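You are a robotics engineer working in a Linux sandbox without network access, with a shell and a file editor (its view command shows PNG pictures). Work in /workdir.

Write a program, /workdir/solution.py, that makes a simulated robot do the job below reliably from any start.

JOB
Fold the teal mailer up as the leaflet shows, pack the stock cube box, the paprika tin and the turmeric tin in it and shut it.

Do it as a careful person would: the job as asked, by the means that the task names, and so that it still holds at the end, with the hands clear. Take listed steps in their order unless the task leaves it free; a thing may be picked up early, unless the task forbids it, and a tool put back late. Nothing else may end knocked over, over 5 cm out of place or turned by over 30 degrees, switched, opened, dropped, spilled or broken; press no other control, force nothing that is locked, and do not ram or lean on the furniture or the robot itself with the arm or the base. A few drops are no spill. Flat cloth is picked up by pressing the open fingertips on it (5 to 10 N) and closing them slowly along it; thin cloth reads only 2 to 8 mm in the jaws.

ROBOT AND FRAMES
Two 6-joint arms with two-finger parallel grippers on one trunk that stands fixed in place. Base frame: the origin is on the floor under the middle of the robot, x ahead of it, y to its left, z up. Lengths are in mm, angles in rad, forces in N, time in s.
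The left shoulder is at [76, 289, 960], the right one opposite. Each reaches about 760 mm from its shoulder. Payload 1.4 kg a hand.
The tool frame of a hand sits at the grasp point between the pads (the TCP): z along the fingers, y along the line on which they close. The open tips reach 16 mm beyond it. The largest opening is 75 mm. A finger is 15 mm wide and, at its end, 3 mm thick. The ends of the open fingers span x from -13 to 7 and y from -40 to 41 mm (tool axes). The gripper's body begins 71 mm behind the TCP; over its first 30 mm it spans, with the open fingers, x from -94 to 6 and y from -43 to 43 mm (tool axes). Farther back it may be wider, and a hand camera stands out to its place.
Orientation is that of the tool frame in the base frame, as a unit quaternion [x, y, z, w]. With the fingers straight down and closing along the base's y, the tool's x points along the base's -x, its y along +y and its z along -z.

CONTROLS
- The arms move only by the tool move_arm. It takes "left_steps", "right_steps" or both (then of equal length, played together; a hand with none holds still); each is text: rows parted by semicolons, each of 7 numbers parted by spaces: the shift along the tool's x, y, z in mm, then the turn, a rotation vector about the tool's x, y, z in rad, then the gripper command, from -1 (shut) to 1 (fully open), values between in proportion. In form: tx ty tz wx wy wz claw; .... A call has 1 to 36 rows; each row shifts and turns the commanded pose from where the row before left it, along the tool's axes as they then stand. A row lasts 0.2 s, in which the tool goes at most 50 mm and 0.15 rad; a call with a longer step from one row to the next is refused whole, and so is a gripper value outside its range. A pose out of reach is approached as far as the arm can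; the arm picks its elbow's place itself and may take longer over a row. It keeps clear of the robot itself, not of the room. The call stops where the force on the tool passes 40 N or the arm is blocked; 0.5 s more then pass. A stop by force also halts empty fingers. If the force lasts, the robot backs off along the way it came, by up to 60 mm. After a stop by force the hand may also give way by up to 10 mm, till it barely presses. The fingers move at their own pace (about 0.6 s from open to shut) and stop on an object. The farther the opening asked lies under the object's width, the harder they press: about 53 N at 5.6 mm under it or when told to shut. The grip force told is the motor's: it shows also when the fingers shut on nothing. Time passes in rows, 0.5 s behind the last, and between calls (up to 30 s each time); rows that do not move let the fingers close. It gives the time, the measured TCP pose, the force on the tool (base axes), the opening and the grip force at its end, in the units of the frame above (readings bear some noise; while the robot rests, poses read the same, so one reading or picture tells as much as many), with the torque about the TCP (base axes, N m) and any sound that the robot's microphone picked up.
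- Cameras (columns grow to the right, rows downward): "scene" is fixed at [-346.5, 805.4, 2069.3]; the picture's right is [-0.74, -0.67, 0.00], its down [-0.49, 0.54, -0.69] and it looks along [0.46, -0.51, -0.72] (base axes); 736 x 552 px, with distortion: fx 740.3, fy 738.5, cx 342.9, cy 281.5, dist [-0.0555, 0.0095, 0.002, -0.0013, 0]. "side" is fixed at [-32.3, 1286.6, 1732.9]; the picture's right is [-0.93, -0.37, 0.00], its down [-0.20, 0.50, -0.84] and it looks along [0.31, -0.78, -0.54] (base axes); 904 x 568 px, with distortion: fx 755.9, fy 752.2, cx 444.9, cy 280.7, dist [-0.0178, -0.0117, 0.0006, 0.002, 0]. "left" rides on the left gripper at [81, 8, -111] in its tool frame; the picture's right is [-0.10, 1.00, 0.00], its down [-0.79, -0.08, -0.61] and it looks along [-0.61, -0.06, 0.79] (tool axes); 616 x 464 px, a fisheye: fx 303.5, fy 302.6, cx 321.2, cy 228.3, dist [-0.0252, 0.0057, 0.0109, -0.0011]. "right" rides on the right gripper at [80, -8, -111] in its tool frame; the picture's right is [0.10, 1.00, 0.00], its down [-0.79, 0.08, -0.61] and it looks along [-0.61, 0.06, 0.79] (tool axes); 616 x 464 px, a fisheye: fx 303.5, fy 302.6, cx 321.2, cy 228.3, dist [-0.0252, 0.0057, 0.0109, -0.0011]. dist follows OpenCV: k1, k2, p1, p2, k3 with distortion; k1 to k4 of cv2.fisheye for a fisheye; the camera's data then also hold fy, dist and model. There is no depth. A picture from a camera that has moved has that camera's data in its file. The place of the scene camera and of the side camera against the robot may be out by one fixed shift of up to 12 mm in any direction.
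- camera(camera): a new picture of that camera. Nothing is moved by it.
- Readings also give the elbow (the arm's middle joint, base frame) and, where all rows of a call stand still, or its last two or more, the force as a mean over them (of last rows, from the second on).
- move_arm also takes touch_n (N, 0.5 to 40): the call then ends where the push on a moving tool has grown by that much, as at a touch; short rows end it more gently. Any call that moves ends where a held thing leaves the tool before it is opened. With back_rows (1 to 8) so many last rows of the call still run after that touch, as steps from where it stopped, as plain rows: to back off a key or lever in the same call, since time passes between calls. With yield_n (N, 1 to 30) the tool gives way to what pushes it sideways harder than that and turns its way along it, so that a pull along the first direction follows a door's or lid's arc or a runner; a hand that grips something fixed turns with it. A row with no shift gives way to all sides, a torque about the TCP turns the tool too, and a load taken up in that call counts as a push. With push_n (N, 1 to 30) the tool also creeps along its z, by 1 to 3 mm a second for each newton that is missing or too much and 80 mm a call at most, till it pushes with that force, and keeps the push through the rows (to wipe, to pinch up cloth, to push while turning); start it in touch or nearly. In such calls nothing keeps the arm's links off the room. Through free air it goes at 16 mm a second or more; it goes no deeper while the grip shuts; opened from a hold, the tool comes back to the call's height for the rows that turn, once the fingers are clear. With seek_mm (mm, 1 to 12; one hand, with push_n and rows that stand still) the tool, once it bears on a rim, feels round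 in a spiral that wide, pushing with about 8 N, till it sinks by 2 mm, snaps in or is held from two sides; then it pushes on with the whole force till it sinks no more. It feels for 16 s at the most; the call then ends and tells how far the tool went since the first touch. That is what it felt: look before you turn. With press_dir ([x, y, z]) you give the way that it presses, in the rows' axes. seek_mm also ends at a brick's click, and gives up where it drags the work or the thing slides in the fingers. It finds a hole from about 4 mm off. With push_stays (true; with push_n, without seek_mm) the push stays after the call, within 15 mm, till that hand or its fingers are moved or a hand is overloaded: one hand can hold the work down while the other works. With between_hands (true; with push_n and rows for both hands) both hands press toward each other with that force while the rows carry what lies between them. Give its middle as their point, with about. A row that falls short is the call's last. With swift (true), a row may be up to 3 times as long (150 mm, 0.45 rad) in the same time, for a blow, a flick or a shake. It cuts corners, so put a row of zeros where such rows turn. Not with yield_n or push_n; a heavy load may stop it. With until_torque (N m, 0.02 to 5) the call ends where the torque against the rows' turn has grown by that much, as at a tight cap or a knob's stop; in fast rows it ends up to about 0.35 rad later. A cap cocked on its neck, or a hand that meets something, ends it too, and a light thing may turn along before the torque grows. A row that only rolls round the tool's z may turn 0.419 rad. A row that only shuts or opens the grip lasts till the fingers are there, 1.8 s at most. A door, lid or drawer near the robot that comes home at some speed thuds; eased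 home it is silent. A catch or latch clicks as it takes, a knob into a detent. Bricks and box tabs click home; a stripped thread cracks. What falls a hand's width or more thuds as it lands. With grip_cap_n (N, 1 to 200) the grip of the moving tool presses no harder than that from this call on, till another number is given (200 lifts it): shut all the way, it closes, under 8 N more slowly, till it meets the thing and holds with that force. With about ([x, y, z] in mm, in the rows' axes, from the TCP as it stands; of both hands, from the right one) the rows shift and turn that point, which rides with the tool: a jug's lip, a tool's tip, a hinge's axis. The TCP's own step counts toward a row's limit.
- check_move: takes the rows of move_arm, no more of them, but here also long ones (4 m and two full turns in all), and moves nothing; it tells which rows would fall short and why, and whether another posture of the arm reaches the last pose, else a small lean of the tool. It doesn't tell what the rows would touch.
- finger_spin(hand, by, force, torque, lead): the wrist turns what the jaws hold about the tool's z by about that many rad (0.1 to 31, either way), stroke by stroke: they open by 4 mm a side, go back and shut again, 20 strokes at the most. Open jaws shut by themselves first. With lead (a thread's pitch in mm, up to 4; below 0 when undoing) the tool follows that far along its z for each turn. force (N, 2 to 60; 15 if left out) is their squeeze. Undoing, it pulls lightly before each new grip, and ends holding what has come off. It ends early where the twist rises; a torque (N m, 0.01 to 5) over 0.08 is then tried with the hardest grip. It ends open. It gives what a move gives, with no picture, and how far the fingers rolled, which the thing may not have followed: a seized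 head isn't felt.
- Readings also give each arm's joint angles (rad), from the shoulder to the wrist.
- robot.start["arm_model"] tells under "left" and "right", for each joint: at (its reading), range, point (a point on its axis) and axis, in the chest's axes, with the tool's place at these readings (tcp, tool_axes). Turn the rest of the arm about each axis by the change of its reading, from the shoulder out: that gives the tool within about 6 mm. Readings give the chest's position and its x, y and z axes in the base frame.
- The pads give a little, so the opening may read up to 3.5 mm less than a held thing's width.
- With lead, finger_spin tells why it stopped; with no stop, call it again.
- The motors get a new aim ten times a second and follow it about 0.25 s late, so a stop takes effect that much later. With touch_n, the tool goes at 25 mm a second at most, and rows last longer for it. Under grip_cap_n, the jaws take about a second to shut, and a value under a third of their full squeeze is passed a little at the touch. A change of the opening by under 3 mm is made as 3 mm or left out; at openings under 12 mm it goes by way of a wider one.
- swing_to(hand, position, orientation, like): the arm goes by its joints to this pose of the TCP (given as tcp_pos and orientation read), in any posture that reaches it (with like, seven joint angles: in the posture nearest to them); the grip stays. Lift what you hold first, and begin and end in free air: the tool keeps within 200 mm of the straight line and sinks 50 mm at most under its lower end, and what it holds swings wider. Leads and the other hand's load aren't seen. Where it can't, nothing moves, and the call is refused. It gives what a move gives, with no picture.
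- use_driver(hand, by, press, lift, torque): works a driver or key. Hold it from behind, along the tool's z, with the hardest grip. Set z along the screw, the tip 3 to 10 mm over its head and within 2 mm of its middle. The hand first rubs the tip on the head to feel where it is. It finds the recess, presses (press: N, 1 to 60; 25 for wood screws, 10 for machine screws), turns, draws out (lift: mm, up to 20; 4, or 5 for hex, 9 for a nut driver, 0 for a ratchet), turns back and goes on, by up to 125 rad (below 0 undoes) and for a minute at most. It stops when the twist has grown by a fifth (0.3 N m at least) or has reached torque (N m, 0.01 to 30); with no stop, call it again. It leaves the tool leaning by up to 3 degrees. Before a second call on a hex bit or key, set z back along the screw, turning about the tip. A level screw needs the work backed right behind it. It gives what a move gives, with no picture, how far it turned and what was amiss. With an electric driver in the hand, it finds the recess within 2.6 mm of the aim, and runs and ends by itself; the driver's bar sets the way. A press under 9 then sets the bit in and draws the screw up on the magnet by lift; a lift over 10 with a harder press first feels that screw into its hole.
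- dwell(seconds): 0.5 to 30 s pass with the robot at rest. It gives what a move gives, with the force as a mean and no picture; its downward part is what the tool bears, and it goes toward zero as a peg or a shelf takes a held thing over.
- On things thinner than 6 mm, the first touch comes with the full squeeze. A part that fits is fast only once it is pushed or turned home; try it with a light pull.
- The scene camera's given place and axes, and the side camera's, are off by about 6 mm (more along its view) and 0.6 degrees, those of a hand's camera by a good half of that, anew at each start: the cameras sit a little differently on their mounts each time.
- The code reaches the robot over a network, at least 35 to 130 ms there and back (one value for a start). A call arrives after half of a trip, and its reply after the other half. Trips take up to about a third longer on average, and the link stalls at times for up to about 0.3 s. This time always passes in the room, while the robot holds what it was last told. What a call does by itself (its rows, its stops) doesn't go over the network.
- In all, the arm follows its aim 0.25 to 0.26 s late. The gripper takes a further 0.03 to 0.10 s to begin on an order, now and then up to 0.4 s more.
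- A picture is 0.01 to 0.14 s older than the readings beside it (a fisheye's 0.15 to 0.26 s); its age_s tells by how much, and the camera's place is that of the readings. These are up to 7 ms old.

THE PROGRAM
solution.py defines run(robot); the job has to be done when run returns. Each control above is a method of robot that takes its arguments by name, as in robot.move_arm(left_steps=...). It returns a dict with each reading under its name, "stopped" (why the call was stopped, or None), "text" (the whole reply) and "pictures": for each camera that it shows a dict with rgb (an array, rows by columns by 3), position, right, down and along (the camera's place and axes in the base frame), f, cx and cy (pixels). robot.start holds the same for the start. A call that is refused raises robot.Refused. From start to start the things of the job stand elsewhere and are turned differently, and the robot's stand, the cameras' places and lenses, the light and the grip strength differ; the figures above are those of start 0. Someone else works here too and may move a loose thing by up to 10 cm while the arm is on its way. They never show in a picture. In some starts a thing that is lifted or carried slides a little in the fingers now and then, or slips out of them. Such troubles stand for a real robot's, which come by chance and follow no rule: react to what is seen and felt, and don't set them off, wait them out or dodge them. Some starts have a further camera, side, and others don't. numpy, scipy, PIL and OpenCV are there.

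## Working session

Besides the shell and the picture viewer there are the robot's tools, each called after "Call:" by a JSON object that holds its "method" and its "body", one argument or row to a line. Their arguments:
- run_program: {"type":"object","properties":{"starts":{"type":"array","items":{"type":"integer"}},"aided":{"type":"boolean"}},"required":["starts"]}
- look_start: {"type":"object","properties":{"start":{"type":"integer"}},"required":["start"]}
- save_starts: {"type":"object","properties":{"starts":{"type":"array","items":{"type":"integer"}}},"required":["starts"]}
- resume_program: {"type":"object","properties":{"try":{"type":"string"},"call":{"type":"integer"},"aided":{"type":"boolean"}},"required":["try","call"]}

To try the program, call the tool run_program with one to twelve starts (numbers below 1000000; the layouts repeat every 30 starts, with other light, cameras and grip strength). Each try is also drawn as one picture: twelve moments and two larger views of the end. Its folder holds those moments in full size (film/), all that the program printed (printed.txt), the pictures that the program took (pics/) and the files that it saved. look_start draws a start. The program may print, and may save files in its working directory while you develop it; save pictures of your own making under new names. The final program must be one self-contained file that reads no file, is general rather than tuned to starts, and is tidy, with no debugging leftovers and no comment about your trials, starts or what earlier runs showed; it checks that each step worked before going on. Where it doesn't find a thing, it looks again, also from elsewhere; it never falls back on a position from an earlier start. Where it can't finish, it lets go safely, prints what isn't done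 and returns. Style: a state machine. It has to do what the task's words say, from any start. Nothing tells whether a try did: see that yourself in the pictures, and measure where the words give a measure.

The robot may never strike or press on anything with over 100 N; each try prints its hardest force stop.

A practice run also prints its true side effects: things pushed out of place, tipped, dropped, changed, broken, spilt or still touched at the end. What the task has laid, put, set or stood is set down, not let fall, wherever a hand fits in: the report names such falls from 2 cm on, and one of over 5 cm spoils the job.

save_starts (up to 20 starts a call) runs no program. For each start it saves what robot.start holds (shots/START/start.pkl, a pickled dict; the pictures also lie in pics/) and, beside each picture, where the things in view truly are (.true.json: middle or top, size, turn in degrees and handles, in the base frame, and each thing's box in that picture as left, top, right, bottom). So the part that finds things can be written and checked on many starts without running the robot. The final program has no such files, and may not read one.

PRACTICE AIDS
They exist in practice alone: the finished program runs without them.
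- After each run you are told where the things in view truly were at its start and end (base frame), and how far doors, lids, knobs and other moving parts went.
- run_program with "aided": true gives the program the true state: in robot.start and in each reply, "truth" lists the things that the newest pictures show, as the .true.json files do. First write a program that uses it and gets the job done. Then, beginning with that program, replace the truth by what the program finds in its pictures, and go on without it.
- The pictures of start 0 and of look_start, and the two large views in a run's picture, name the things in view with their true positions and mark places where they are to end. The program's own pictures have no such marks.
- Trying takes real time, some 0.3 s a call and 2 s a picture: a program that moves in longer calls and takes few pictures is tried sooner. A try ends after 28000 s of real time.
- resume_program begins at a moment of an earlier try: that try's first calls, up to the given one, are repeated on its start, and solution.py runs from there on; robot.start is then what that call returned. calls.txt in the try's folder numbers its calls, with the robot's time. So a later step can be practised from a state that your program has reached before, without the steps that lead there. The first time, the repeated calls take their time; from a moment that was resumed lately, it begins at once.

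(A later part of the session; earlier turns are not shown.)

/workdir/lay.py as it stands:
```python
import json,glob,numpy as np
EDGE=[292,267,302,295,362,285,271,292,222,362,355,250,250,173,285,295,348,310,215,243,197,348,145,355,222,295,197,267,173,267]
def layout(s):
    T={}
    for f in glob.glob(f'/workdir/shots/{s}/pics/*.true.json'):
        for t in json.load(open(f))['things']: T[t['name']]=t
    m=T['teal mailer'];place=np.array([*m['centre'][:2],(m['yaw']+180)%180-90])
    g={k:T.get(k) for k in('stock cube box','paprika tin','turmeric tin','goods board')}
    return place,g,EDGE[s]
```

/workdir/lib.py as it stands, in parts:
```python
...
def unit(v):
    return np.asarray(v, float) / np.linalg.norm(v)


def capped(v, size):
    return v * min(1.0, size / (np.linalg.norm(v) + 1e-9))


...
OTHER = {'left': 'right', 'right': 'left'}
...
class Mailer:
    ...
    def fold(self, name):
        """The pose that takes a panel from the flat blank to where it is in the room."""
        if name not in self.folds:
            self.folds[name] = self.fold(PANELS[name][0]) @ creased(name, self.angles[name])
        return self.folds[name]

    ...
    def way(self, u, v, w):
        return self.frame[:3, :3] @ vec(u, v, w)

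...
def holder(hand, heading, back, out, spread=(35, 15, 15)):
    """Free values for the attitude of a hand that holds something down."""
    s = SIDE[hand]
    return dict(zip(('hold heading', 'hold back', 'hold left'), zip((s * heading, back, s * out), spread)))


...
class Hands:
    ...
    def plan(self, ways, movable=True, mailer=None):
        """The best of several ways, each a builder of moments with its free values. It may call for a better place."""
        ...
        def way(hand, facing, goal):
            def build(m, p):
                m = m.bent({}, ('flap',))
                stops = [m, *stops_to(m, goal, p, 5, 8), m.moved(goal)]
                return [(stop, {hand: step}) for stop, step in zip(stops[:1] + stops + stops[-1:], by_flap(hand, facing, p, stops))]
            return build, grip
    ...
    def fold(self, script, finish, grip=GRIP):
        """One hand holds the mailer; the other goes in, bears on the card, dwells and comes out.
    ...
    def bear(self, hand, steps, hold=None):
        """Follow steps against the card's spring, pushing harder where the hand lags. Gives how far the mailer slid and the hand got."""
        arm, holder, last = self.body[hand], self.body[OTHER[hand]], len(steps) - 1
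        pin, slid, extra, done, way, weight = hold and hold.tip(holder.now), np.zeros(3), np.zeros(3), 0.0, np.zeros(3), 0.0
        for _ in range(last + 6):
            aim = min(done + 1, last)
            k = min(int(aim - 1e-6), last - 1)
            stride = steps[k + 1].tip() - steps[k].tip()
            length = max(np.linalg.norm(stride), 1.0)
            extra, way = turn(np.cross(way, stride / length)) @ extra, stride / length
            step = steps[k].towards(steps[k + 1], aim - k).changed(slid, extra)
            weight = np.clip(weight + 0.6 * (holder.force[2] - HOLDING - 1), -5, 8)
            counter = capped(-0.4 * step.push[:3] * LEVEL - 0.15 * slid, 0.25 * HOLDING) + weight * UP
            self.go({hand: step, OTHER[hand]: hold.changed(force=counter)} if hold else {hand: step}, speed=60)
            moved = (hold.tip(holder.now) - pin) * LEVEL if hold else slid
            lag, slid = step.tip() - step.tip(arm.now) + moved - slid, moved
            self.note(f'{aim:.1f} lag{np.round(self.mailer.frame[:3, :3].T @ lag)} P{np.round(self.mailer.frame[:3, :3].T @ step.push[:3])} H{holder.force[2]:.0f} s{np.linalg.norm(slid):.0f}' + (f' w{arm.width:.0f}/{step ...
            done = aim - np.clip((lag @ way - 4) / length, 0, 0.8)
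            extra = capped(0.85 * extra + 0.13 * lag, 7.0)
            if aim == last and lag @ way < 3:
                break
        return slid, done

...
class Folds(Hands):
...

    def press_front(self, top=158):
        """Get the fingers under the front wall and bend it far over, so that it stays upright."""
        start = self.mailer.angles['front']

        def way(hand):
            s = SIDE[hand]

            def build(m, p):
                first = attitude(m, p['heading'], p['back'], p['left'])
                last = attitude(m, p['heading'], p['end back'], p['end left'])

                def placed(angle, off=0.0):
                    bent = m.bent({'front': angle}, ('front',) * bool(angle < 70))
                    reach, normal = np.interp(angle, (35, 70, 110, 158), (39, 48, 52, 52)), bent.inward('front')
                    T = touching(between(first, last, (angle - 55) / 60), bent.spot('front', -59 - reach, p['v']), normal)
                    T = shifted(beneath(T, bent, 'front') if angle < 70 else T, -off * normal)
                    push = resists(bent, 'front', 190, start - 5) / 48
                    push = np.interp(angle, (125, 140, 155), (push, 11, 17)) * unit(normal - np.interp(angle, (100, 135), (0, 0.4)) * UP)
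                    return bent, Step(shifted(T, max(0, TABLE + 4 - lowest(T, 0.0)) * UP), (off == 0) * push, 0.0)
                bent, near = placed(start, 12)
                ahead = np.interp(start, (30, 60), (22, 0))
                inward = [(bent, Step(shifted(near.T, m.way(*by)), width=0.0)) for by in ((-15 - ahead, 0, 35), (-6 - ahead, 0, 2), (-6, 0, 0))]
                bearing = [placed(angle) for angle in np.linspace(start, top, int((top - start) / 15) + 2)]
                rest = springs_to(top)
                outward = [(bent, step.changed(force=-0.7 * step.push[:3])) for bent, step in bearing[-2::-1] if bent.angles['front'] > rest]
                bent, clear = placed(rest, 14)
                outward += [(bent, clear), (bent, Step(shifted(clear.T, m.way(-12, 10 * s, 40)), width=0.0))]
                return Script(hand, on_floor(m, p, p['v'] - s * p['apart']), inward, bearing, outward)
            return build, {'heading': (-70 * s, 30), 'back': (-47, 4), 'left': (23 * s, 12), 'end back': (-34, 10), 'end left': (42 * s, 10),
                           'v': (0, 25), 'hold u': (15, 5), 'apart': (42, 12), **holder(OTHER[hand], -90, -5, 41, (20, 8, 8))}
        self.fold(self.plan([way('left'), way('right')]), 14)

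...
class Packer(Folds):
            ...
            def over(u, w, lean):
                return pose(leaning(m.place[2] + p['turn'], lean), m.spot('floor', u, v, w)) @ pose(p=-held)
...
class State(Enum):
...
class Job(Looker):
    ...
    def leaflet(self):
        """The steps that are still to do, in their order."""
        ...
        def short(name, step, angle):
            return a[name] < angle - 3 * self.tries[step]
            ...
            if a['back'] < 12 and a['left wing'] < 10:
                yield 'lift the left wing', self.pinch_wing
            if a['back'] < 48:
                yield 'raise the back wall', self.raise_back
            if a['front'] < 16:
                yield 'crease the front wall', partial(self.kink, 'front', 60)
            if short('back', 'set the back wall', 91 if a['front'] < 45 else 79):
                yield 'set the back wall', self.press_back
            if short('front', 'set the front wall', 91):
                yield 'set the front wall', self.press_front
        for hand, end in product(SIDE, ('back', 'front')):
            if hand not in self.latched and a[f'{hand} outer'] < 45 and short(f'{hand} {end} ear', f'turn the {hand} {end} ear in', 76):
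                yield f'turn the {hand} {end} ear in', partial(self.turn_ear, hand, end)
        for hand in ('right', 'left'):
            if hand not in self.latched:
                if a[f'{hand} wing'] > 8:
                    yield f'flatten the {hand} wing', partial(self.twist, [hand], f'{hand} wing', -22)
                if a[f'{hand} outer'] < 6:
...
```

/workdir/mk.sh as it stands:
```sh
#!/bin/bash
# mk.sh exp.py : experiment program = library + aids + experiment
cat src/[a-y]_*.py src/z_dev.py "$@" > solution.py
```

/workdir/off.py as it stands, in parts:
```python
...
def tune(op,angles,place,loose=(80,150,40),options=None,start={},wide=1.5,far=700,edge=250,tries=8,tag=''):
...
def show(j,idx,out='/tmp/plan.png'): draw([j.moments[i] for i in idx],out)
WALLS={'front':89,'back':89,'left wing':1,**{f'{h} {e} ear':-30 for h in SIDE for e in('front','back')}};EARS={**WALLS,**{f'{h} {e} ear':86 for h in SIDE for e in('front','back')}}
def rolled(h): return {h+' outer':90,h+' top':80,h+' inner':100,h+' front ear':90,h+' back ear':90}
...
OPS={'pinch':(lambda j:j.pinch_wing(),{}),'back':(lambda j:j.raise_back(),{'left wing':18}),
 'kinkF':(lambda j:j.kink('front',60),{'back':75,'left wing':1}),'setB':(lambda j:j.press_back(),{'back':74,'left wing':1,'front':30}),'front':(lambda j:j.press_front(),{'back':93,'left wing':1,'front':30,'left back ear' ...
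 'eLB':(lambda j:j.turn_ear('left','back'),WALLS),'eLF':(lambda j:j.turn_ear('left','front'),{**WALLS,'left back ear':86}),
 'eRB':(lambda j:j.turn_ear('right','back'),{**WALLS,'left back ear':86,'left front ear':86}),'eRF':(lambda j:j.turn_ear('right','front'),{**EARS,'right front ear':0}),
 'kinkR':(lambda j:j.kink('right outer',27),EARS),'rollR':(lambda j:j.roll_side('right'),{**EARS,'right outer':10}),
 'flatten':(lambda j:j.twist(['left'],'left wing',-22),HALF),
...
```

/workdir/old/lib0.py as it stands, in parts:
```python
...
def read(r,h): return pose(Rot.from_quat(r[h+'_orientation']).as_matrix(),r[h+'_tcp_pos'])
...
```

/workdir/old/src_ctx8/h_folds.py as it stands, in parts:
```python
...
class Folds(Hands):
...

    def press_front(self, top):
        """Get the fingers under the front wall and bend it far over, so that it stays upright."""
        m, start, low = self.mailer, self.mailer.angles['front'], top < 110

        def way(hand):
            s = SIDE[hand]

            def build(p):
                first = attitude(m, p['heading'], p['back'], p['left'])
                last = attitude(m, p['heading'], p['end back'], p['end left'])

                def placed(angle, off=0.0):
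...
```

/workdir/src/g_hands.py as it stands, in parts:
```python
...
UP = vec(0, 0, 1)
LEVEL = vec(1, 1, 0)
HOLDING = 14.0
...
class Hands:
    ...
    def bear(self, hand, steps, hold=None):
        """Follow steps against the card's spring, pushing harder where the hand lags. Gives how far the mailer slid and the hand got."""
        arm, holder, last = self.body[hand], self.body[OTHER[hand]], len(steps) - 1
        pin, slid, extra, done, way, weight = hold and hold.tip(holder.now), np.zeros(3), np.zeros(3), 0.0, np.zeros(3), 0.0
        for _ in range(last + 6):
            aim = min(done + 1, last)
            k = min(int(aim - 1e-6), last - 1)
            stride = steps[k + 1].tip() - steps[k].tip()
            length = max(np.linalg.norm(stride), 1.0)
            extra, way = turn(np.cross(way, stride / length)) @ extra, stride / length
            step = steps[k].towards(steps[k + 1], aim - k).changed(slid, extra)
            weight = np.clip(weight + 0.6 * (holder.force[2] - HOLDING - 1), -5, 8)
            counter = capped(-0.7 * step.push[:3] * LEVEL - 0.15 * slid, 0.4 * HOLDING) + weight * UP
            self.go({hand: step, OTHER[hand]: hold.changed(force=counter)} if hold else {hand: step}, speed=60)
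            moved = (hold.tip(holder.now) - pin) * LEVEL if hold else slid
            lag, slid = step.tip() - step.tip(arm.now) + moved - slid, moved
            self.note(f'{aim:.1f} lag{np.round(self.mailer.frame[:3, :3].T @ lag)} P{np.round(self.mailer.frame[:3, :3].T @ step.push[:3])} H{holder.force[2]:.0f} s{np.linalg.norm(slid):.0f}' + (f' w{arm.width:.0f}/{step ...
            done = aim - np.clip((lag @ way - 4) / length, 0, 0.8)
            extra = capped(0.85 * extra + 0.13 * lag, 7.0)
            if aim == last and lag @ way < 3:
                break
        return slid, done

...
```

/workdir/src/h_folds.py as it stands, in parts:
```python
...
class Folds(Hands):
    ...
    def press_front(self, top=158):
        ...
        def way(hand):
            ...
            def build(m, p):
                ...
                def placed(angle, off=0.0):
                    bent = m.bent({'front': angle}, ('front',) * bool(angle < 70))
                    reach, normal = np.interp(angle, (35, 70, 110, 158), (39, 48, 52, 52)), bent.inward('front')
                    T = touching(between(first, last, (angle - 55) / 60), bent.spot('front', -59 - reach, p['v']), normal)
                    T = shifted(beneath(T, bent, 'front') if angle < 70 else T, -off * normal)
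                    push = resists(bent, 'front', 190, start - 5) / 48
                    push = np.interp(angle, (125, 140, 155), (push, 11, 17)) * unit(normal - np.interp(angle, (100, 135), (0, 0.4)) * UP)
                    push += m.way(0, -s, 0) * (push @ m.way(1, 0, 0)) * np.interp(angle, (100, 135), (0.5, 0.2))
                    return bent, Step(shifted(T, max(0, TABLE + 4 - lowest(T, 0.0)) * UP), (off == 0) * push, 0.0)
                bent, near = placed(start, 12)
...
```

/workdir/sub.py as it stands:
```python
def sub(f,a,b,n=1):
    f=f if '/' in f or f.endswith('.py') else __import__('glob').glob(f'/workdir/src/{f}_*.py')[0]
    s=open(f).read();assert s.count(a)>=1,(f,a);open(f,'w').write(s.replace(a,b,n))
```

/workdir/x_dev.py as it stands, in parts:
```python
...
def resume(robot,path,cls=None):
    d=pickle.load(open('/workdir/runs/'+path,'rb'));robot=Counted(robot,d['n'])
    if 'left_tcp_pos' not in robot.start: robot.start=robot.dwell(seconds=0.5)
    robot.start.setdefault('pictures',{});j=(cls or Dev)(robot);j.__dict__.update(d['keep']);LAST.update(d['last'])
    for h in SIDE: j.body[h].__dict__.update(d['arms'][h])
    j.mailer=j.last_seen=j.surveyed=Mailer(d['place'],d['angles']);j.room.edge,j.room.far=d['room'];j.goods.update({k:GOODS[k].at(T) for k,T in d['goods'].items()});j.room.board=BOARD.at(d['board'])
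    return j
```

```bash
cd /workdir && python - <<'E'
exec(open('sub.py').read())
sub('h',"""    def press_front(self, top=158):
        \"\"\"Get the fingers under the front wall and bend it far over, so that it stays upright.\"\"\"
        start = self.mailer.angles['front']
""","""    def press_front(self, top):
        \"\"\"Get the fingers under the front wall and bend it over. The other hand holds the floor as near to the wall as it can.\"\"\"
        start, far = self.mailer.angles['front'], top > 120
""")
sub('h',"""                    push += m.way(0, -s, 0) * (push @ m.way(1, 0, 0)) * np.interp(angle, (100, 135), (0.5, 0.2))
""","""                    push += m.way(0, -s, 0) * (push @ m.way(1, 0, 0)) * 0.3
""")
sub('h',"""'v': (0, 25), 'hold u': (15, 5), 'apart': (42, 12), **holder(OTHER[hand], -90, -5, 41, (20, 8, 8))}
        self.fold(self.plan([way('left'), way('right')]), 14)""","""'v': (0, 25), 'hold u': (15 if far else -28, 5), 'apart': (42 if far else 20, 12), **holder(OTHER[hand], -90, -5, 41, (20, 8, 8))}
        self.fold(self.plan([way('left'), way('right')]), 14 if far else 8)""")
sub('m',"""            if short('front', 'set the front wall', 91):
                yield 'set the front wall', self.press_front""","""            if a['front'] < 45:
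                yield 'raise the front wall', partial(self.press_front, 108)
            if short('front', 'set the front wall', 91):
                yield 'set the front wall', partial(self.press_front, 158)""")
sub('off.py',"'front':(lambda j:j.press_front(),{'back':93,'left wing':1,'front':30,'left back ear':-30,'right back ear':-30}),",
"'front':(lambda j:j.press_front(108),{'back':93,'left wing':20,'front':30,'left back ear':-30,'right back ear':-30}),'setF':(lambda j:j.press_front(158),{'back':93,'left wing':20,'front':60,'left back ear':-30,'right back ear':-30}),")
sub('off.py',"{'back':75,'left wing':1}","{'back':63,'left wing':18}");sub('off.py',"{'back':74,'left wing':1,'front':30}","{'back':63,'left wing':18,'front':30}");sub('off.py',"WALLS={'front':89,'back':89,'left wing':1,","WALLS={'front':89,'back':89,'left wing':22,")
E
cat src/[a-y]_*.py > lib.py
cat > /tmp/t1.py <<'E'
exec(open('/workdir/off.py').read())
import sys
n=sys.argv[1]
for pl in ((420,60,0),(460,76,-9),(420,210,0)):
    j=tune(*OPS[n],pl,loose=(0,0,0),wide=1.5,tries=3,tag=f'{n} {pl}',options=[0])
j=tune(*OPS[n],(420,60,0),wide=1.5,tries=3,tag=f'{n} free')
E
(python /tmp/t1.py front > /tmp/o1.txt &  python /tmp/t1.py setF > /tmp/o2.txt; wait); cat /tmp/o1.txt /tmp/o2.txt
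```

```text
front (420, 60, 0) way0 cost 9.5 m-0.9 4s heading=-82 back=-37 left=20 end back=-33 end left=40 v=-39 hold u=-22 apart=37 hold heading=88 hold back=4 hold left=-42 x=420 y=60 yaw=-0 | l:trunk=-1@1 r:card=1@9
front (460, 76, -9) way0 cost 3.4 m4.3 4s heading=-64 back=-46 left=18 end back=-32 end left=38 v=-39 hold u=-22 apart=35 hold heading=92 hold back=7 hold left=-43 x=460 y=76 yaw=-9 | r:card=4@9
front (420, 210, 0) way0 cost 10.8 m-1.8 2s heading=-77 back=-37 left=21 end back=-42 end left=51 v=-54 hold u=-24 apart=22 hold heading=89 hold back=7 hold left=-43 x=420 y=210 yaw=-0 | l:joint=8@1 l:trunk=-2@0 r:card=2@9 arms=6@5
front free way0 cost 3.9 m2.8 3s heading=-67 back=-45 left=20 end back=-40 end left=49 v=-3 hold u=-20 apart=32 hold heading=95 hold back=5 hold left=-34 x=434 y=149 yaw=-35 | r:card=3@8
front free way1 cost 6.0 m-2.6 3s heading=64 back=-45 left=-16 end back=-38 end left=-46 v=-3 hold u=-26 apart=26 hold heading=-85 hold back=5 hold left=36 x=397 y=-17 yaw=42 | l:card=-3@9 arms=6@9
setF (420, 60, 0) way0 cost 3.9 m3.3 3s heading=-59 back=-47 left=28 end back=-27 end left=42 v=-25 hold u=13 apart=53 hold heading=92 hold back=-7 hold left=-38 x=420 y=60 yaw=0 | l:trunk=7@0 r:card=3@10 arms=5@10
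setF (460, 76, -9) way0 cost 4.0 m1.7 3s heading=-54 back=-47 left=23 end back=-31 end left=42 v=-23 hold u=15 apart=52 hold heading=92 hold back=-9 hold left=-40 x=460 y=76 yaw=-9 | r:card=2@7
setF (420, 210, 0) way0 cost 4.3 m2.4 2s heading=-70 back=-45 left=12 end back=-29 end left=40 v=-23 hold u=12 apart=53 hold heading=105 hold back=-4 hold left=-42 x=420 y=210 yaw=0 | r:card=2@7
setF free way0 cost 4.2 m2.3 3s heading=-73 back=-47 left=22 end back=-34 end left=40 v=-26 hold u=12 apart=52 hold heading=102 hold back=-3 hold left=-43 x=421 y=60 yaw=-2 | r:card=2@7
setF free way1 cost 12.3 m-0.5 2s heading=33 back=-47 left=-23 end back=-35 end left=-40 v=16 hold u=18 apart=44 hold heading=-84 hold back=-16 hold left=39 x=438 y=42 yaw=10 | l:card=-0@7 r:table=8@10 arms=6@10
```

```bash
cd /workdir && python - <<'E'
exec(open('sub.py').read())
sub('h',"""'v': (0, 25), 'hold u': (15 if far else -28, 5), 'apart': (42 if far else 20, 12), **holder(OTHER[hand], -90, -5, 41, (20, 8, 8))}""",
"""'v': (-20 * s, 25), 'hold u': (13 if far else -25, 5), 'apart': (48 if far else 30, 12),
                           **holder(OTHER[hand], -92, -6 if far else 5, 41, (20, 8, 8))}""")
E
cat > r2.py <<'E'
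def run(robot):
    j=resume(robot,'088_start52/ck_0312.pkl');j.aided=True
    j.step,j.action=next(j.leaflet());j.stop_at='turn';j.shifts[j.step]=9;j.run(State.WORK)
    print(open('log.txt').read()[-2500:])
E
./mk.sh x_dev.py r2.py
```

```text
(no output)
```

Call:
{"method": "resume_program", "body": {
  "try": "088_start52",
  "call": 312,
  "aided": true
}}

```text
start 52: the program ran to its end; ended at 914 s after 144 calls; force stops 2, the hardest at 40 N; side effects: none; picture: runs/093_start52/film.png
truly, at the start (base frame, mm): teal mailer middle [338.0, 110.0, 741.0], turned -130.0 degrees; stock cube box middle [368.0, -221.0, 762.0], turned 17.0 degrees; teal mailer inside top [341.0, 107.0, 743.0], turned -130.0 degrees; paprika tin middle [393.0, -303.0, 762.0], turned 17.0 degrees; turmeric tin middle [418.0, -384.0, 762.0], turned 17.0 degrees; goods board middle [393.0, -303.0, 746.0], turned 17.0 degrees; teal mailer right outer wall middle [256.0, 12.0, 741.0], turned to -0.0 degrees (shut 90.0, open 0.0); teal mailer right wall top middle [235.0, -13.0, 741.0], turned to 0.0 degrees (shut 90.0, open 0.0); teal mailer right front ear middle [194.0, 73.0, 741.0], turned to -0.0 degrees (shut 90.0, open 0.0); teal mailer right inner wall middle [215.0, -37.0, 741.0], turned to 0.0 degrees (shut 90.0, open 0.0); teal mailer right back ear middle [327.0, -39.0, 741.0], turned to 0.0 degrees (shut 90.0, open 0.0); teal mailer front wall middle [271.0, 166.0, 741.0], turned to 0.0 degrees (shut 90.0, open 0.0); teal mailer back wall middle [405.0, 53.0, 741.0], turned to -0.0 degrees (shut 90.0, open 0.0); teal mailer right lid wing middle [403.0, -86.0, 741.0], turned to 0.0 degrees (shut 90.0, open 0.0); teal mailer lid middle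 [472.0, -2.0, 741.0], turned to -0.0 degrees (shut 90.0, open 0.0); teal mailer left outer wall middle [420.0, 208.0, 741.0], turned to -0.0 degrees (shut 90.0, open 0.0)
truly, at the end (base frame, mm): teal mailer middle [473.0, 87.0, 741.0], turned -99.0 degrees; stock cube box middle [368.0, -221.0, 762.0], turned 17.0 degrees; teal mailer inside top [477.0, 86.0, 743.0], turned -99.0 degrees; paprika tin middle [393.0, -303.0, 762.0], turned 17.0 degrees; turmeric tin middle [418.0, -384.0, 762.0], turned 17.0 degrees; teal mailer tuck flap middle [543.0, 76.0, 939.0], turned to -0.0 degrees (shut 90.0, open 0.0); teal mailer right lid wing middle [521.0, -31.0, 858.0], turned to 0.2 degrees (shut 90.0, open 0.0); teal mailer left lid wing middle [548.0, 183.0, 858.0], turned to 21.0 degrees (shut 90.0, open 0.0); teal mailer lid middle [538.0, 76.0, 857.0], turned to 0.2 degrees (shut 90.0, open 0.0); teal mailer right front ear middle [387.0, -20.0, 769.0], turned to -20.6 degrees (shut 90.0, open 0.0); teal mailer left front ear middle [425.0, 216.0, 769.0], turned to -20.6 degrees (shut 90.0, open 0.0); teal mailer front wall middle [415.0, 96.0, 770.0], turned to 89.3 degrees (shut 90.0, open 0.0); teal mailer right back ear middle [528.0, -41.0, 768.0], turned to -30.4 degrees (shut 90.0, open 0.0); teal mailer right outer wall middle [453.0, -39.0, 742.0], turned to 0.5 degrees (shut 90.0, open 0.0); teal mailer right wall top middle [448.0, -71.0, 742.0], turned to -0.1 degrees (shut 90.0, open 0.0); teal mailer left outer wall middle [494.0, 213.0, 742.0], turned to 0.5 degrees (shut 90.0, open 0.0)
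truly, parts that move: teal mailer right outer wall turns from 90 (shut) to 0 (open) degrees: -0 at the start, -0 to 0.7 on the way, 0.5 at the end; teal mailer right wall top turns from 90 (shut) to 0 (open) degrees: 0 at the start, -0.2 to 0 on the way, -0.1 at the end; teal mailer right front ear turns from 90 (shut) to 0 (open) degrees: -0 at the start, -39.6 to -0 on the way, -20.6 at the end; teal mailer right inner wall turns from 90 (shut) to 0 (open) degrees: 0 at the start, -0.2 to 0 on the way, -0.1 at the end; teal mailer right back ear turns from 90 (shut) to 0 (open) degrees: 0 at the start, -30.7 to 0 on the way, -30.4 at the end; teal mailer front wall turns from 90 (shut) to 0 (open) degrees: 0 at the start, 0 to 149.5 on the way, 89.3 at the end; teal mailer back wall turns from 90 (shut) to 0 (open) degrees: -0 at the start, -0 to 91.2 on the way, 86.5 at the end; teal mailer right lid wing turns from 90 (shut) to 0 (open) degrees: 0 at the start, 0 to 0.2 on the way, 0.2 at the end
=128
  8.0 lag[10 -4 9] P[2 1 -11] H14 s5 F=140 eLF=-10 eRF=-10
  TROUBLE stopped in row 2 (right hand): the force on the tool passed its limit at 40 N (the readings are from after the stop); the commanded pose is now the measured one M(507,72,-25) F=112 B=88 eLF=-6 eRF=-6 eRB=-30
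  judged 0.78 after 1 M(515,63,-21) F=73
  SEEN (518.2,58.9,-22.0) F=74 B=87 lid=1 flap=3 eLF=-6 eRF=-5 eLB=-20 eRB=-31 oL=-1 oR=1 tR=-3 iL=1 iR=3 wL=22 wR=1 ERR(0,-2,-1) eLB:-20/-29
== set the front wall [393] t796 real274
  plan 2.6 m5.9 -59 -47 23 -32 41 -24 14 54 98 -2 -43
  plan there 2.7 m5.0 -74 -47 23 -35 41 -22 16 54 94 -4 -42 428 77 1
  plan 0.8 m9.6 46 24 -1 7
  confirmed 0.77 [-2.2 1 0.3]
  took w2.4 M(515,64,-21) eLB=-20 flap=2
  carried M(424,79,743,2,t1) B=87 eLB=-23
  judged 0.82 after 1 M(424,80,2) B=88
  SEEN (426.7,76.7,1.1) F=74 B=87 lid=1 flap=2 eLF=-5 eRF=-7 eLB=-24 eRB=-32 oL=1 oR=2 tL=-1 tR=-3 iR=2 wL=22 wR=1 ERR(-1,1,-0) 
== set the front wall [407] t824 real328
  plan 2.8 m4.2 -77 -47 23 -35 40 -18 16 56 97 -4 -43
  confirmed 0.80 [-1.5 1 0.5]
  1.0 lag[0 0 4] P[1 0 0] H18 s0 F=74
  2.0 lag[-6 4 -4] P[4 -1 1] H15 s2 M(426,82,0) F=93
  3.0 lag[-6 -1 2] P[5 -1 -1] H16 s3 M(428,83,0) F=105
  4.0 lag[2 -4 9] P[4 -1 -3] H13 s3 F=113
  5.0 lag[3 -2 10] P[5 -2 -4] H15 s3 F=129
  6.0 lag[5 -3 8] P[6 -2 -9] H17 s3 F=143 eLF=-18 eRF=-18
  TROUBLE stopped in row 2 (right hand): the force on the tool passed its limit at 40 N (the readings are from after the stop); the commanded pose is now the measured one M(449,78,-4) F=136 B=87 eLF=-12 eRF=-12
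  judged 0.79 after 1 M(462,82,-5) F=78
  SEEN (465.1,78.7,-5.6) F=80 B=85 lid=2 eLF=-12 eRF=-11 eLB=-24 eRB=-31 oR=1 tL=-2 tR=-3 iL=1 iR=2 wL=21 wR=1 ERR(-1,0,-0) 
== set the front wall [431] t862 real401
  plan 2.9 m3.0 -70 -47 23 -33 40 -15 14 56 85 -5 -42
  confirmed 0.84 [-0.4 1.5 0.2]
  1.0 lag[-1 -6 4] P[1 0 0] H17 s0 M(463,83,-5) F=79
  2.0 lag[-3 2 -0] P[4 -2 0] H16 s1 F=95
  3.0 lag[-4 3 0] P[6 -2 -2] H13 s5 M(468,87,-8) F=104
  4.0 lag[3 -4 9] P[4 -1 -3] H15 s6 F=111
  5.0 lag[12 -6 16] P[5 -2 -5] H15 s6 F=121
  6.0 lag[12 -5 15] P[8 -3 -9] H16 s7 F=142 eLF=-17 eRF=-17
  7.0 lag[15 -8 7] P[9 -3 -13] H14 s5 M(471,87,-9) F=148 B=86 eLF=-31 eRF=-31
  held M(473,86,-9) F=150 eLF=-40 eRF=-40
  judged 0.83 after 1 M(473,87,-9) F=89 eLF=-21 eRF=-21
  SEEN (477.7,82.7,-9.7) F=89 B=86 lid=1 eLF=-20 eRF=-20 eLB=-23 eRB=-30 oL=-1 oR=-1 tL=-1 iL=3 iR=3 wL=21 wR=1 ERR(0,-1,-0) 
== turn the left back ear in [456] t914 real496
```

```bash
cd /workdir && cut -c1-170 runs/093_start52/log.txt | head -42
```

```text
  plan 3.5 m3.5 -67 -46 19 -35 41 -41 -21 36 92 7 -44 M(456,81,-9) F=30 B=91 eLB=-29 eRB=-31 wL=21
  confirmed 0.80 [-1.5 2.2 0.2]
  1.0 lag[3 -2 1] P[1 0 1] H16 s1
  2.0 lag[-2 -1 -5] P[3 -1 4] H14 s0 F=48
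  3.0 lag[0 0 -2] P[5 -2 3] H15 s2 M(459,82,742,-10) F=58
  4.0 lag[2 2 1] P[6 -2 2] H13 s5 M(462,83,742,-12) F=65
  5.0 lag[7 1 4] P[6 -2 1] H16 s7 M(465,84,-14) F=72
  5.7 lag[-21 13 -5] P[7 -2 0] H13 s26 M(466,84,-14) F=88
  6.7 lag[23 -18 1] P[4 0 -2] H16 s10 F=77
  6.9 lag[-17 8 3] P[7 -3 -2] H14 s23 M(467,83,-15) F=100
  7.0 lag[13 -6 -2] P[5 -1 -2] H14 s12 F=84
  7.0 lag[-9 4 -0] P[7 -2 -2] H14 s20 F=99
  held M(468,83,-15)
  judged 0.78 after 1 M(467,81,-15) F=57
  SEEN (469.9,78.6,-15.5) F=58 B=89 lid=1 flap=2 eLF=1 eRF=-1 eLB=-30 eRB=-32 oR=2 tL=-2 tR=-3 iL=1 iR=1 wL=21 ERR(-1,0,-0) 
== set the front wall [340] t701 real95
  plan 3.0 m3.2 -76 -47 23 -38 40 -21 16 55 96 -5 -42
  confirmed 0.76 [-0.9 0.1 0 ]
  1.0 lag[-1 0 -3] P[1 0 1] H15 s0 M(467,82,-15) F=61
  2.0 lag[-9 7 -13] P[4 -1 1] H13 s3 M(472,83,-18) F=60 B=90
  3.0 lag[-12 1 -14] P[4 -1 -1] H16 s3 F=57
  4.0 lag[4 -3 7] P[2 -1 -4] H14 s3
  4.9 lag[5 -2 7] P[3 -1 -4] H15 s3
  5.9 lag[5 -3 9] P[3 -1 -5] H15 s3
  6.9 lag[10 -4 18] P[5 -2 -9] H15 s3 F=55
  7.9 lag[8 -9 20] P[7 -2 -12] H13 s7 M(477,84,-20) F=39 B=89 eLF=-3
  8.0 lag[10 -9 20] P[8 -3 -11] H14 s7 M(477,84,-21) F=37
  held M(477,85,-21) eLF=-4
  judged 0.77 after 1 M(478,85,-21) F=45
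  SEEN (480.9,81.7,-21.4) F=45 B=89 flap=3 eLF=-4 eRF=-2 eLB=-29 eRB=-31 tL=-2 tR=-2 iL=1 iR=3 wL=22 wR=1 ERR(-1,0,-0) 
== set the front wall [367] t756 real197
  plan 3.0 m3.4 -79 -47 24 -35 41 -25 15 55 97 -4 -42
  confirmed 0.79 [0.3 0.5 -0.2]
  1.0 lag[-5 2 -7] P[1 0 1] H15 s1 M(478,86,-21) F=53
  2.0 lag[-5 3 -7] P[4 -1 1] H15 s2 M(480,86,-22) F=70
  3.0 lag[-7 5 -10] P[5 -1 0] H13 s4 M(485,87,-24) F=78
  4.0 lag[-7 8 -8] P[4 -1 -1] H16 s7 M(485,87,-25) F=86
  5.0 lag[1 6 -8] P[2 0 -3] H15 s5 F=93
  6.0 lag[-4 7 -8] P[2 1 -5] H15 s5 F=110
  7.0 lag[1 -1 3] P[1 2 -7] H13 s6 M(486,87,-25) F=128
  8.0 lag[10 -4 9] P[2 1 -11] H14 s5 F=140 eLF=-10 eRF=-10
  TROUBLE stopped in row 2 (right hand): the force on the tool passed its limit at 40 N (the readings are from after the stop); the commanded pose is now the measured one
```

```bash
cd /workdir && python - <<'E'
exec(open('sub.py').read())
sub('g',"counter = capped(-0.7 * step.push[:3] * LEVEL - 0.15 * slid, 0.4 * HOLDING)","counter = capped(-0.4 * step.push[:3] * LEVEL - 0.15 * slid, 0.25 * HOLDING)")
sub('h',"np.interp(angle, (35, 70, 110, 158), (39, 48, 52, 52))","np.interp(angle, (35, 70, 100, 125), (38, 41, 46, 52))")
sub('h',"unit(normal - np.interp(angle, (100, 135), (0, 0.4)) * UP)","unit(normal - np.interp(angle, (50, 100, 135), (0.2, 0.1, 0.4)) * UP)")
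sub('h',"(push @ m.way(1, 0, 0)) * 0.3","(push @ m.way(1, 0, 0)) * 0.2")
E
./mk.sh x_dev.py r2.py
```

```text
(no output)
```

Call:
{"method": "resume_program", "body": {
  "try": "088_start52",
  "call": 312,
  "aided": true
}}

```text
start 52: the program ran to its end; ended at 896 s after 123 calls; force stops 0; side effects: none; picture: runs/094_start52/film.png
truly, at the start (base frame, mm): teal mailer middle [338.0, 110.0, 741.0], turned -130.0 degrees; stock cube box middle [368.0, -221.0, 762.0], turned 17.0 degrees; teal mailer inside top [341.0, 107.0, 743.0], turned -130.0 degrees; paprika tin middle [393.0, -303.0, 762.0], turned 17.0 degrees; turmeric tin middle [418.0, -384.0, 762.0], turned 17.0 degrees; goods board middle [393.0, -303.0, 746.0], turned 17.0 degrees; teal mailer right outer wall middle [256.0, 12.0, 741.0], turned to -0.0 degrees (shut 90.0, open 0.0); teal mailer right wall top middle [235.0, -13.0, 741.0], turned to 0.0 degrees (shut 90.0, open 0.0); teal mailer right front ear middle [194.0, 73.0, 741.0], turned to -0.0 degrees (shut 90.0, open 0.0); teal mailer right inner wall middle [215.0, -37.0, 741.0], turned to 0.0 degrees (shut 90.0, open 0.0); teal mailer right back ear middle [327.0, -39.0, 741.0], turned to 0.0 degrees (shut 90.0, open 0.0); teal mailer front wall middle [271.0, 166.0, 741.0], turned to 0.0 degrees (shut 90.0, open 0.0); teal mailer back wall middle [405.0, 53.0, 741.0], turned to -0.0 degrees (shut 90.0, open 0.0); teal mailer right lid wing middle [403.0, -86.0, 741.0], turned to 0.0 degrees (shut 90.0, open 0.0); teal mailer lid middle [472.0, -2.0, 741.0], turned to -0.0 degrees (shut 90.0, open 0.0); teal mailer left outer wall middle [420.0, 208.0, 741.0], turned to -0.0 degrees (shut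 90.0, open 0.0)
truly, at the end (base frame, mm): teal mailer middle [476.0, 91.0, 741.0], turned -102.0 degrees; stock cube box middle [368.0, -221.0, 762.0], turned 17.0 degrees; teal mailer inside top [480.0, 90.0, 743.0], turned -102.0 degrees; paprika tin middle [393.0, -303.0, 762.0], turned 17.0 degrees; turmeric tin middle [418.0, -384.0, 762.0], turned 17.0 degrees; teal mailer tuck flap middle [536.0, 78.0, 940.0], turned to 0.7 degrees (shut 90.0, open 0.0); teal mailer left lid wing middle [550.0, 185.0, 858.0], turned to 21.0 degrees (shut 90.0, open 0.0); teal mailer right lid wing middle [513.0, -28.0, 858.0], turned to -0.1 degrees (shut 90.0, open 0.0); teal mailer lid middle [535.0, 78.0, 857.0], turned to 0.4 degrees (shut 90.0, open 0.0); teal mailer left front ear middle [432.0, 221.0, 770.0], turned to -28.3 degrees (shut 90.0, open 0.0); teal mailer front wall middle [419.0, 103.0, 770.0], turned to 92.4 degrees (shut 90.0, open 0.0); teal mailer right front ear middle [381.0, -8.0, 770.0], turned to -32.0 degrees (shut 90.0, open 0.0); teal mailer back wall middle [534.0, 79.0, 771.0], turned to 88.7 degrees (shut 90.0, open 0.0); teal mailer left outer wall middle [502.0, 216.0, 742.0], turned to 0.9 degrees (shut 90.0, open 0.0); teal mailer left back ear middle [569.0, 193.0, 769.0], turned to -23.2 degrees (shut 90.0, open 0.0); teal mailer right back ear middle [522.0, -39.0, 769.0], turned to -30.5 degrees (shut 90.0, open 0.0)
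truly, parts that move: teal mailer right outer wall turns from 90 (shut) to 0 (open) degrees: -0 at the start, -0 to 0.9 on the way, 0.9 at the end; teal mailer right wall top turns from 90 (shut) to 0 (open) degrees: 0 at the start, -0.1 to 0 on the way, -0.1 at the end; teal mailer right front ear turns from 90 (shut) to 0 (open) degrees: -0 at the start, -57.7 to -0 on the way, -32 at the end; teal mailer right inner wall turns from 90 (shut) to 0 (open) degrees: 0 at the start, -0.1 to 0 on the way, -0.1 at the end; teal mailer right back ear turns from 90 (shut) to 0 (open) degrees: 0 at the start, -30.7 to 0 on the way, -30.5 at the end; teal mailer front wall turns from 90 (shut) to 0 (open) degrees: 0 at the start, 0 to 154.5 on the way, 92.4 at the end; teal mailer back wall turns from 90 (shut) to 0 (open) degrees: -0 at the start, -0 to 91.2 on the way, 88.7 at the end; teal mailer right lid wing turns from 90 (shut) to 0 (open) degrees: 0 at the start, -0.1 to 0.2 on the way, -0.1 at the end
6 18] P[8 -1 -7] H12 s8 M(496,85,-29) F=105 B=89
  8.4 lag[26 -9 29] P[10 -2 -11] H12 s9 M(503,82,742,-32) F=86
  9.0 lag[32 -9 23] P[10 -2 -12] H13 s9 M(505,81,742,-33) F=84
  held M(506,81,742,-33)
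  judged 0.79 after 1 M(506,80,-33) F=61
  SEEN (509.6,77.5,-33.5) F=62 B=88 flap=3 eLB=-23 eRB=-32 oL=1 oR=1 tL=-2 tR=-3 iR=3 wL=21 ERR(1,-0,-1) eLB:-23/-29
== set the front wall [369] t754 real206
  plan 388.2 m3.8 -62 -47 23 -33 40 -21 14 58 100 -2 -41
  plan there 3.2 m2.2 -75 -47 23 -33 41 -19 15 55 91 -6 -42 429 82 3
  plan 113.9 m10.7 48 18 13 -2
  confirmed 0.76 [-1.4 0.6 0.1] eLB=-22
  took w2.4 M(506,80,742,-33) B=88 flap=2
  carried M(435,83,745,3,t2) B=90 eLB=-23
  judged 0.78 after 1 M(435,85,3) B=91
  SEEN (438.6,82.5,2.5) F=63 B=90 lid=1 flap=2 eLB=-24 eRB=-32 oL=2 oR=3 tL=-3 tR=-4 iR=2 wL=22 ERR(-0,1,-0) tR:-4/-0
== set the front wall [383] t787 real267
  plan 3.6 m2.6 -89 -47 26 -40 40 -26 13 53 88 -7 -42
  confirmed 0.67 [0.4 0.2 0.1]
  1.0 lag[0 1 -2] P[1 0 0] H17 s1 M(436,85,3) F=65
  2.0 lag[-4 -3 -3] P[4 -1 0] H14 s2 M(439,87,1) F=78
  3.0 lag[-2 -4 0] P[6 -2 -1] H14 s2 M(440,88,0) F=86
  4.0 lag[2 -1 2] P[5 -2 -2] H16 s3 F=95
  5.0 lag[7 0 8] P[5 -2 -4] H14 s3 M(441,88,0) F=104
  5.7 lag[11 -3 13] P[6 -2 -5] H14 s5 M(448,90,-3) F=109 B=90
  6.6 lag[8 -3 12] P[8 -2 -8] H16 s6 M(452,91,-5) F=129
  7.6 lag[7 -4 6] P[9 -2 -12] H13 s7 M(457,91,-7) F=139 eLF=-8 eRF=-8
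  8.0 lag[4 -6 4] P[9 -2 -14] H15 s9 M(464,91,-9) F=143 B=89 eLF=-15 eRF=-15
  held M(465,90,-9) eLF=-18 eRF=-18
  judged 0.82 after 1 M(466,91,-10) F=85 eLF=-8 eRF=-8
  SEEN (469.4,87.3,-10.0) F=85 B=88 lid=1 flap=1 eLF=-7 eRF=-7 eLB=-23 eRB=-31 oL=-1 oR=1 tR=-3 iL=3 iR=3 wL=21 ERR(1,-0,-1) 
== set the front wall [410] t843 real363
  plan 2.3 m5.0 -77 -47 22 -34 41 -22 14 54 94 -4 -43
  confirmed 0.83 [-0.5 0.9 0.1]
  1.0 lag[-1 -1 -1] P[1 0 -0] H15 s0 M(466,91,-9) F=87
  2.0 lag[-1 -1 1] P[4 -1 -1] H15 s1 M(467,91,-10) F=100
  3.0 lag[1 -1 3] P[5 -1 -4] H15 s2 F=111
  4.0 lag[4 -1 6] P[5 -1 -6] H16 s2 F=126
  5.0 lag[3 0 5] P[6 -2 -10] H14 s2 F=142 eLF=-15 eRF=-15
  6.0 lag[3 -3 -2] P[6 -1 -16] H13 s3 M(474,91,-12) F=149 eLF=-33 eRF=-33 eRB=-30
  6.0 lag[1 -2 1] P[6 -2 -16] H16 s4 F=154 eLF=-51 eRF=-56
  held M(475,91,-12) eLF=-52 eRF=-58
  judged 0.84 after 1 M(476,91,-12) F=92 eLF=-28 eRF=-32
  SEEN (480.5,86.5,-12.6) F=91 B=88 lid=1 flap=1 eLF=-28 eRF=-31 eLB=-22 eRB=-30 oL=-1 tL=-1 tR=-2 iL=2 iR=5 wL=21 ERR(-1,-1,-0) iR:5/-0
== turn the left back ear in [435] t896 real454
```

```bash
cd /workdir && cut -c1-170 runs/094_start52/log.txt | head -20
```

```text
  plan 3.8 m1.0 -68 -46 20 -34 42 -40 -23 37 86 5 -44 M(456,81,-9) F=30 B=91 eLB=-29 eRB=-31 wL=21
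  confirmed 0.80 [-1 2.1 0.1]
  1.0 lag[3 -1 2] P[1 0 1] H14 s0
  2.0 lag[-1 0 -5] P[4 -1 3] H15 s1 F=47
  3.0 lag[0 -3 0] P[6 -1 2] H13 s2 M(459,82,742,-11) F=56
  4.0 lag[4 -2 4] P[6 -2 1] H14 s3 M(462,83,742,-12) F=63
  4.9 lag[7 -2 7] P[7 -2 0] H15 s5 M(464,84,742,-13) F=69
  5.4 lag[7 -4 7] P[8 -2 0] H14 s6 M(470,84,742,-16,t1) F=73 B=90
  6.0 lag[7 -4 8] P[9 -2 -0] H14 s8 M(473,84,742,-17) F=80
  6.6 lag[4 -2 5] P[9 -3 -0] H14 s8 F=92
  7.0 lag[5 -3 6] P[9 -3 -1] H14 s8 F=94
  7.0 lag[5 -4 5] P[9 -3 -0] H14 s8 M(474,84,742,-17)
  7.0 lag[-8 2 -6] P[9 -3 0] H15 s8 M(474,84,-17) F=106
  held M(474,84,-18)
  judged 0.77 after 1 M(474,85,-18) F=49
  SEEN (476.7,81.1,-18.1) F=49 B=90 lid=1 flap=2 eLF=-1 eLB=-29 eRB=-31 oR=1 tL=-2 tR=-2 iL=1 iR=3 wL=21 ERR(-1,-0,0) 
== set the front wall [341] t698 real100
  plan 3.2 m3.0 -75 -47 24 -34 41 -19 14 55 92 -6 -40
  confirmed 0.79 [-0.1 0.5 -0.1]
  1.0 lag[-3 0 -5] P[1 0 1] H16 s1 F=56
```

```bash
cd /workdir && cut -c1-170 runs/094_start52/log.txt | sed -n 20,34p; cat src/z_dev.py | head -56
```

```text
  1.0 lag[-3 0 -5] P[1 0 1] H16 s1 F=56
  2.0 lag[-6 2 -6] P[4 -1 1] H14 s1 F=74
  3.0 lag[-2 2 -2] P[5 -1 -1] H14 s3 M(478,86,-20) F=79
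  4.0 lag[0 1 -0] P[5 -1 -2] H15 s3 M(480,86,-21) F=85
  5.0 lag[5 0 6] P[5 -1 -3] H14 s3 F=92
  5.8 lag[8 0 9] P[5 -1 -3] H17 s5 M(483,86,-22) F=98
  6.4 lag[9 -4 10] P[6 -1 -4] H12 s6 M(490,86,-26) F=102
  7.4 lag[15 -6 18] P[8 -1 -7] H12 s8 M(496,85,-29) F=105 B=89
  8.4 lag[26 -9 29] P[10 -2 -11] H12 s9 M(503,82,742,-32) F=86
  9.0 lag[32 -9 23] P[10 -2 -12] H13 s9 M(505,81,742,-33) F=84
  held M(506,81,742,-33)
  judged 0.79 after 1 M(506,80,-33) F=61
  SEEN (509.6,77.5,-33.5) F=62 B=88 flap=3 eLB=-23 eRB=-32 oL=1 oR=1 tL=-2 tR=-3 iR=3 wL=21 ERR(1,-0,-1) eLB:-23/-29
== set the front wall [369] t754 real206
  plan 388.2 m3.8 -62 -47 23 -33 40 -21 14 58 100 -2 -41


# ---- development aids
import pickle, os, sys
np.set_printoptions(precision=1, suppress=True, linewidth=200)
SHORT={'front wall':'F','back wall':'B','left front ear':'eLF','right front ear':'eRF','left back ear':'eLB','right back ear':'eRB','left outer wall':'oL','right outer wall':'oR','left wall top':'tL','right wall top':'tR','left inner wall':'iL','right inner wall':'iR','lid':'lid','left lid wing':'wL','right lid wing':'wR','tuck flap':'flap'}
def truth(r):
    return {t['name'].replace('teal mailer ',''):t for t in r.get('truth') or []}
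LAST={}
def tline(r):
    T=truth(r);m=T.get('teal mailer');s=''
    if m: s=f"M({m['centre'][0]:.0f},{m['centre'][1]:.0f},{m['centre'][2]:.0f},{m['yaw']+90:.0f},t{m['tilt']})"
    return s+' '+' '.join(f"{k}={T[n]['now']:.1f}" for n,k in SHORT.items() if n in T and abs(T[n]['now'])>=1.5)
class Counted:
    def __init__(s,robot,n=0): s._r=robot;s.n=n;s.start=robot.start;s.Refused=robot.Refused;s.last=robot.start
    def __getattr__(s,k):
        f=getattr(s._r,k)
        def g(**a):
            s.n+=1;s.last=f(**a)
            if 'out of reach' in s.last['text']: print('SHORT',[l for l in s.last['text'].split(chr(10)) if 'out of reach' in l])
            LAST.update({n:t['now'] for n,t in truth(s.last).items() if 'now' in t});return s.last
        return g
TN={'front':'front wall','back':'back wall','lid':'lid','flap':'tuck flap'}
for h_ in SIDE: TN.update({f'{h_} front ear':f'{h_} front ear',f'{h_} back ear':f'{h_} back ear',f'{h_} outer':f'{h_} outer wall',f'{h_} top':f'{h_} wall top',f'{h_} inner':f'{h_} inner wall',f'{h_} wing':f'{h_} lid wing'})
def true_mailer(r,m):
    T=truth(r);A=dict(m.angles)
    for n,t in TN.items():
        if t in T: A[n]=T[t]['now']
        elif t in LAST: A[n]=LAST[t]
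    if 'teal mailer' not in T: return Mailer(m.place,A)
    c=T['teal mailer'];pl=vec(*c['centre'][:2],(c['yaw']+180)%180-90);z=Mailer((0,0,0),A);P=[(0,0)];Q=[c['centre'][:2]]
    for n,t in TN.items():
        if t in T and n not in('lid','flap') and 'wing' not in n and all(TN[q] in T for q in TN if q in (PANELS[n][0],)):
            o=PANELS[n][1][:3,3].copy()
            if 'ear' in n: o[0]=np.sign(o[0])*89
            P.append(carry(z.fold(n),o)[:2]);Q.append(T[t]['pivot'][:2])
    P,Q=np.array(P),np.array(Q)
    x=least_squares(lambda x:np.r_[(P@rz(x[2])[:2,:2].T+x[:2]-Q).ravel(),x[2]-pl[2]],pl,loss='soft_l1').x
    return Mailer(x,A)
def mline(m): return f'({m.place[0]:.1f},{m.place[1]:.1f},{m.place[2]:.1f}) '+' '.join(f"{SHORT[TN[n]]}={a:.0f}" for n,a in m.angles.items() if abs(a)>.5)
def draw(moments,out,body=None):
    from PIL import Image,ImageDraw
    views=[np.array([[0,-1,0],[-1,0,0],[0,0,1.]]),np.array([[0,-1,0],[0,0,-1],[-1,0,0.]]),np.array([[-1,0,0],[0,0,-1],[0,1,0.]])]
    S=.62;W,H=400,290;im=Image.new('RGB',(W*3,H*len(moments)),'white');d=ImageDraw.Draw(im)
    for i,(m,steps) in enumerate(moments):
        for j,V in enumerate(views):
            c=m.frame[:3,3]+(0,0,130 if j else 0);f=lambda P:((np.asarray(P)-c)@V.T)*S+(W*j+W/2,H*i+H/2+(30 if j else 0),0);polys=[]
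            for n,(_,_,o) in PANELS.items(): polys.append((f(carry(m.fold(n),np.c_[o,o[:,0]*0+1.5])),(90,200,190)))
            for h,s in steps.items():
                col=(255,150,150) if h=='left' else (150,150,255);F=FINGER+(0,s.width/2,0)
                for X in(F,F*(1,-1,1),PALM,CAMERA):
                    P=f(carry(s.T,X));polys.append((P[ConvexHull(P[:,:2],qhull_options='QJ').vertices],col))
                ch=Chain(SIDE[h]);B=f(balls(ch,ch.solve(s.T)[None],np.array([s.width]))[0])
                for p,r in zip(B[-11:],RADII[-11:]*S): d.ellipse([p[0]-r,p[1]-r,p[0]+r,p[1]+r],outline=col)
            for P,col in sorted(polys,key=lambda t:t[0][:,2].mean()): d.polygon([tuple(p[:2]) for p in P],fill=col,outline='black')
    im.save(out)
```

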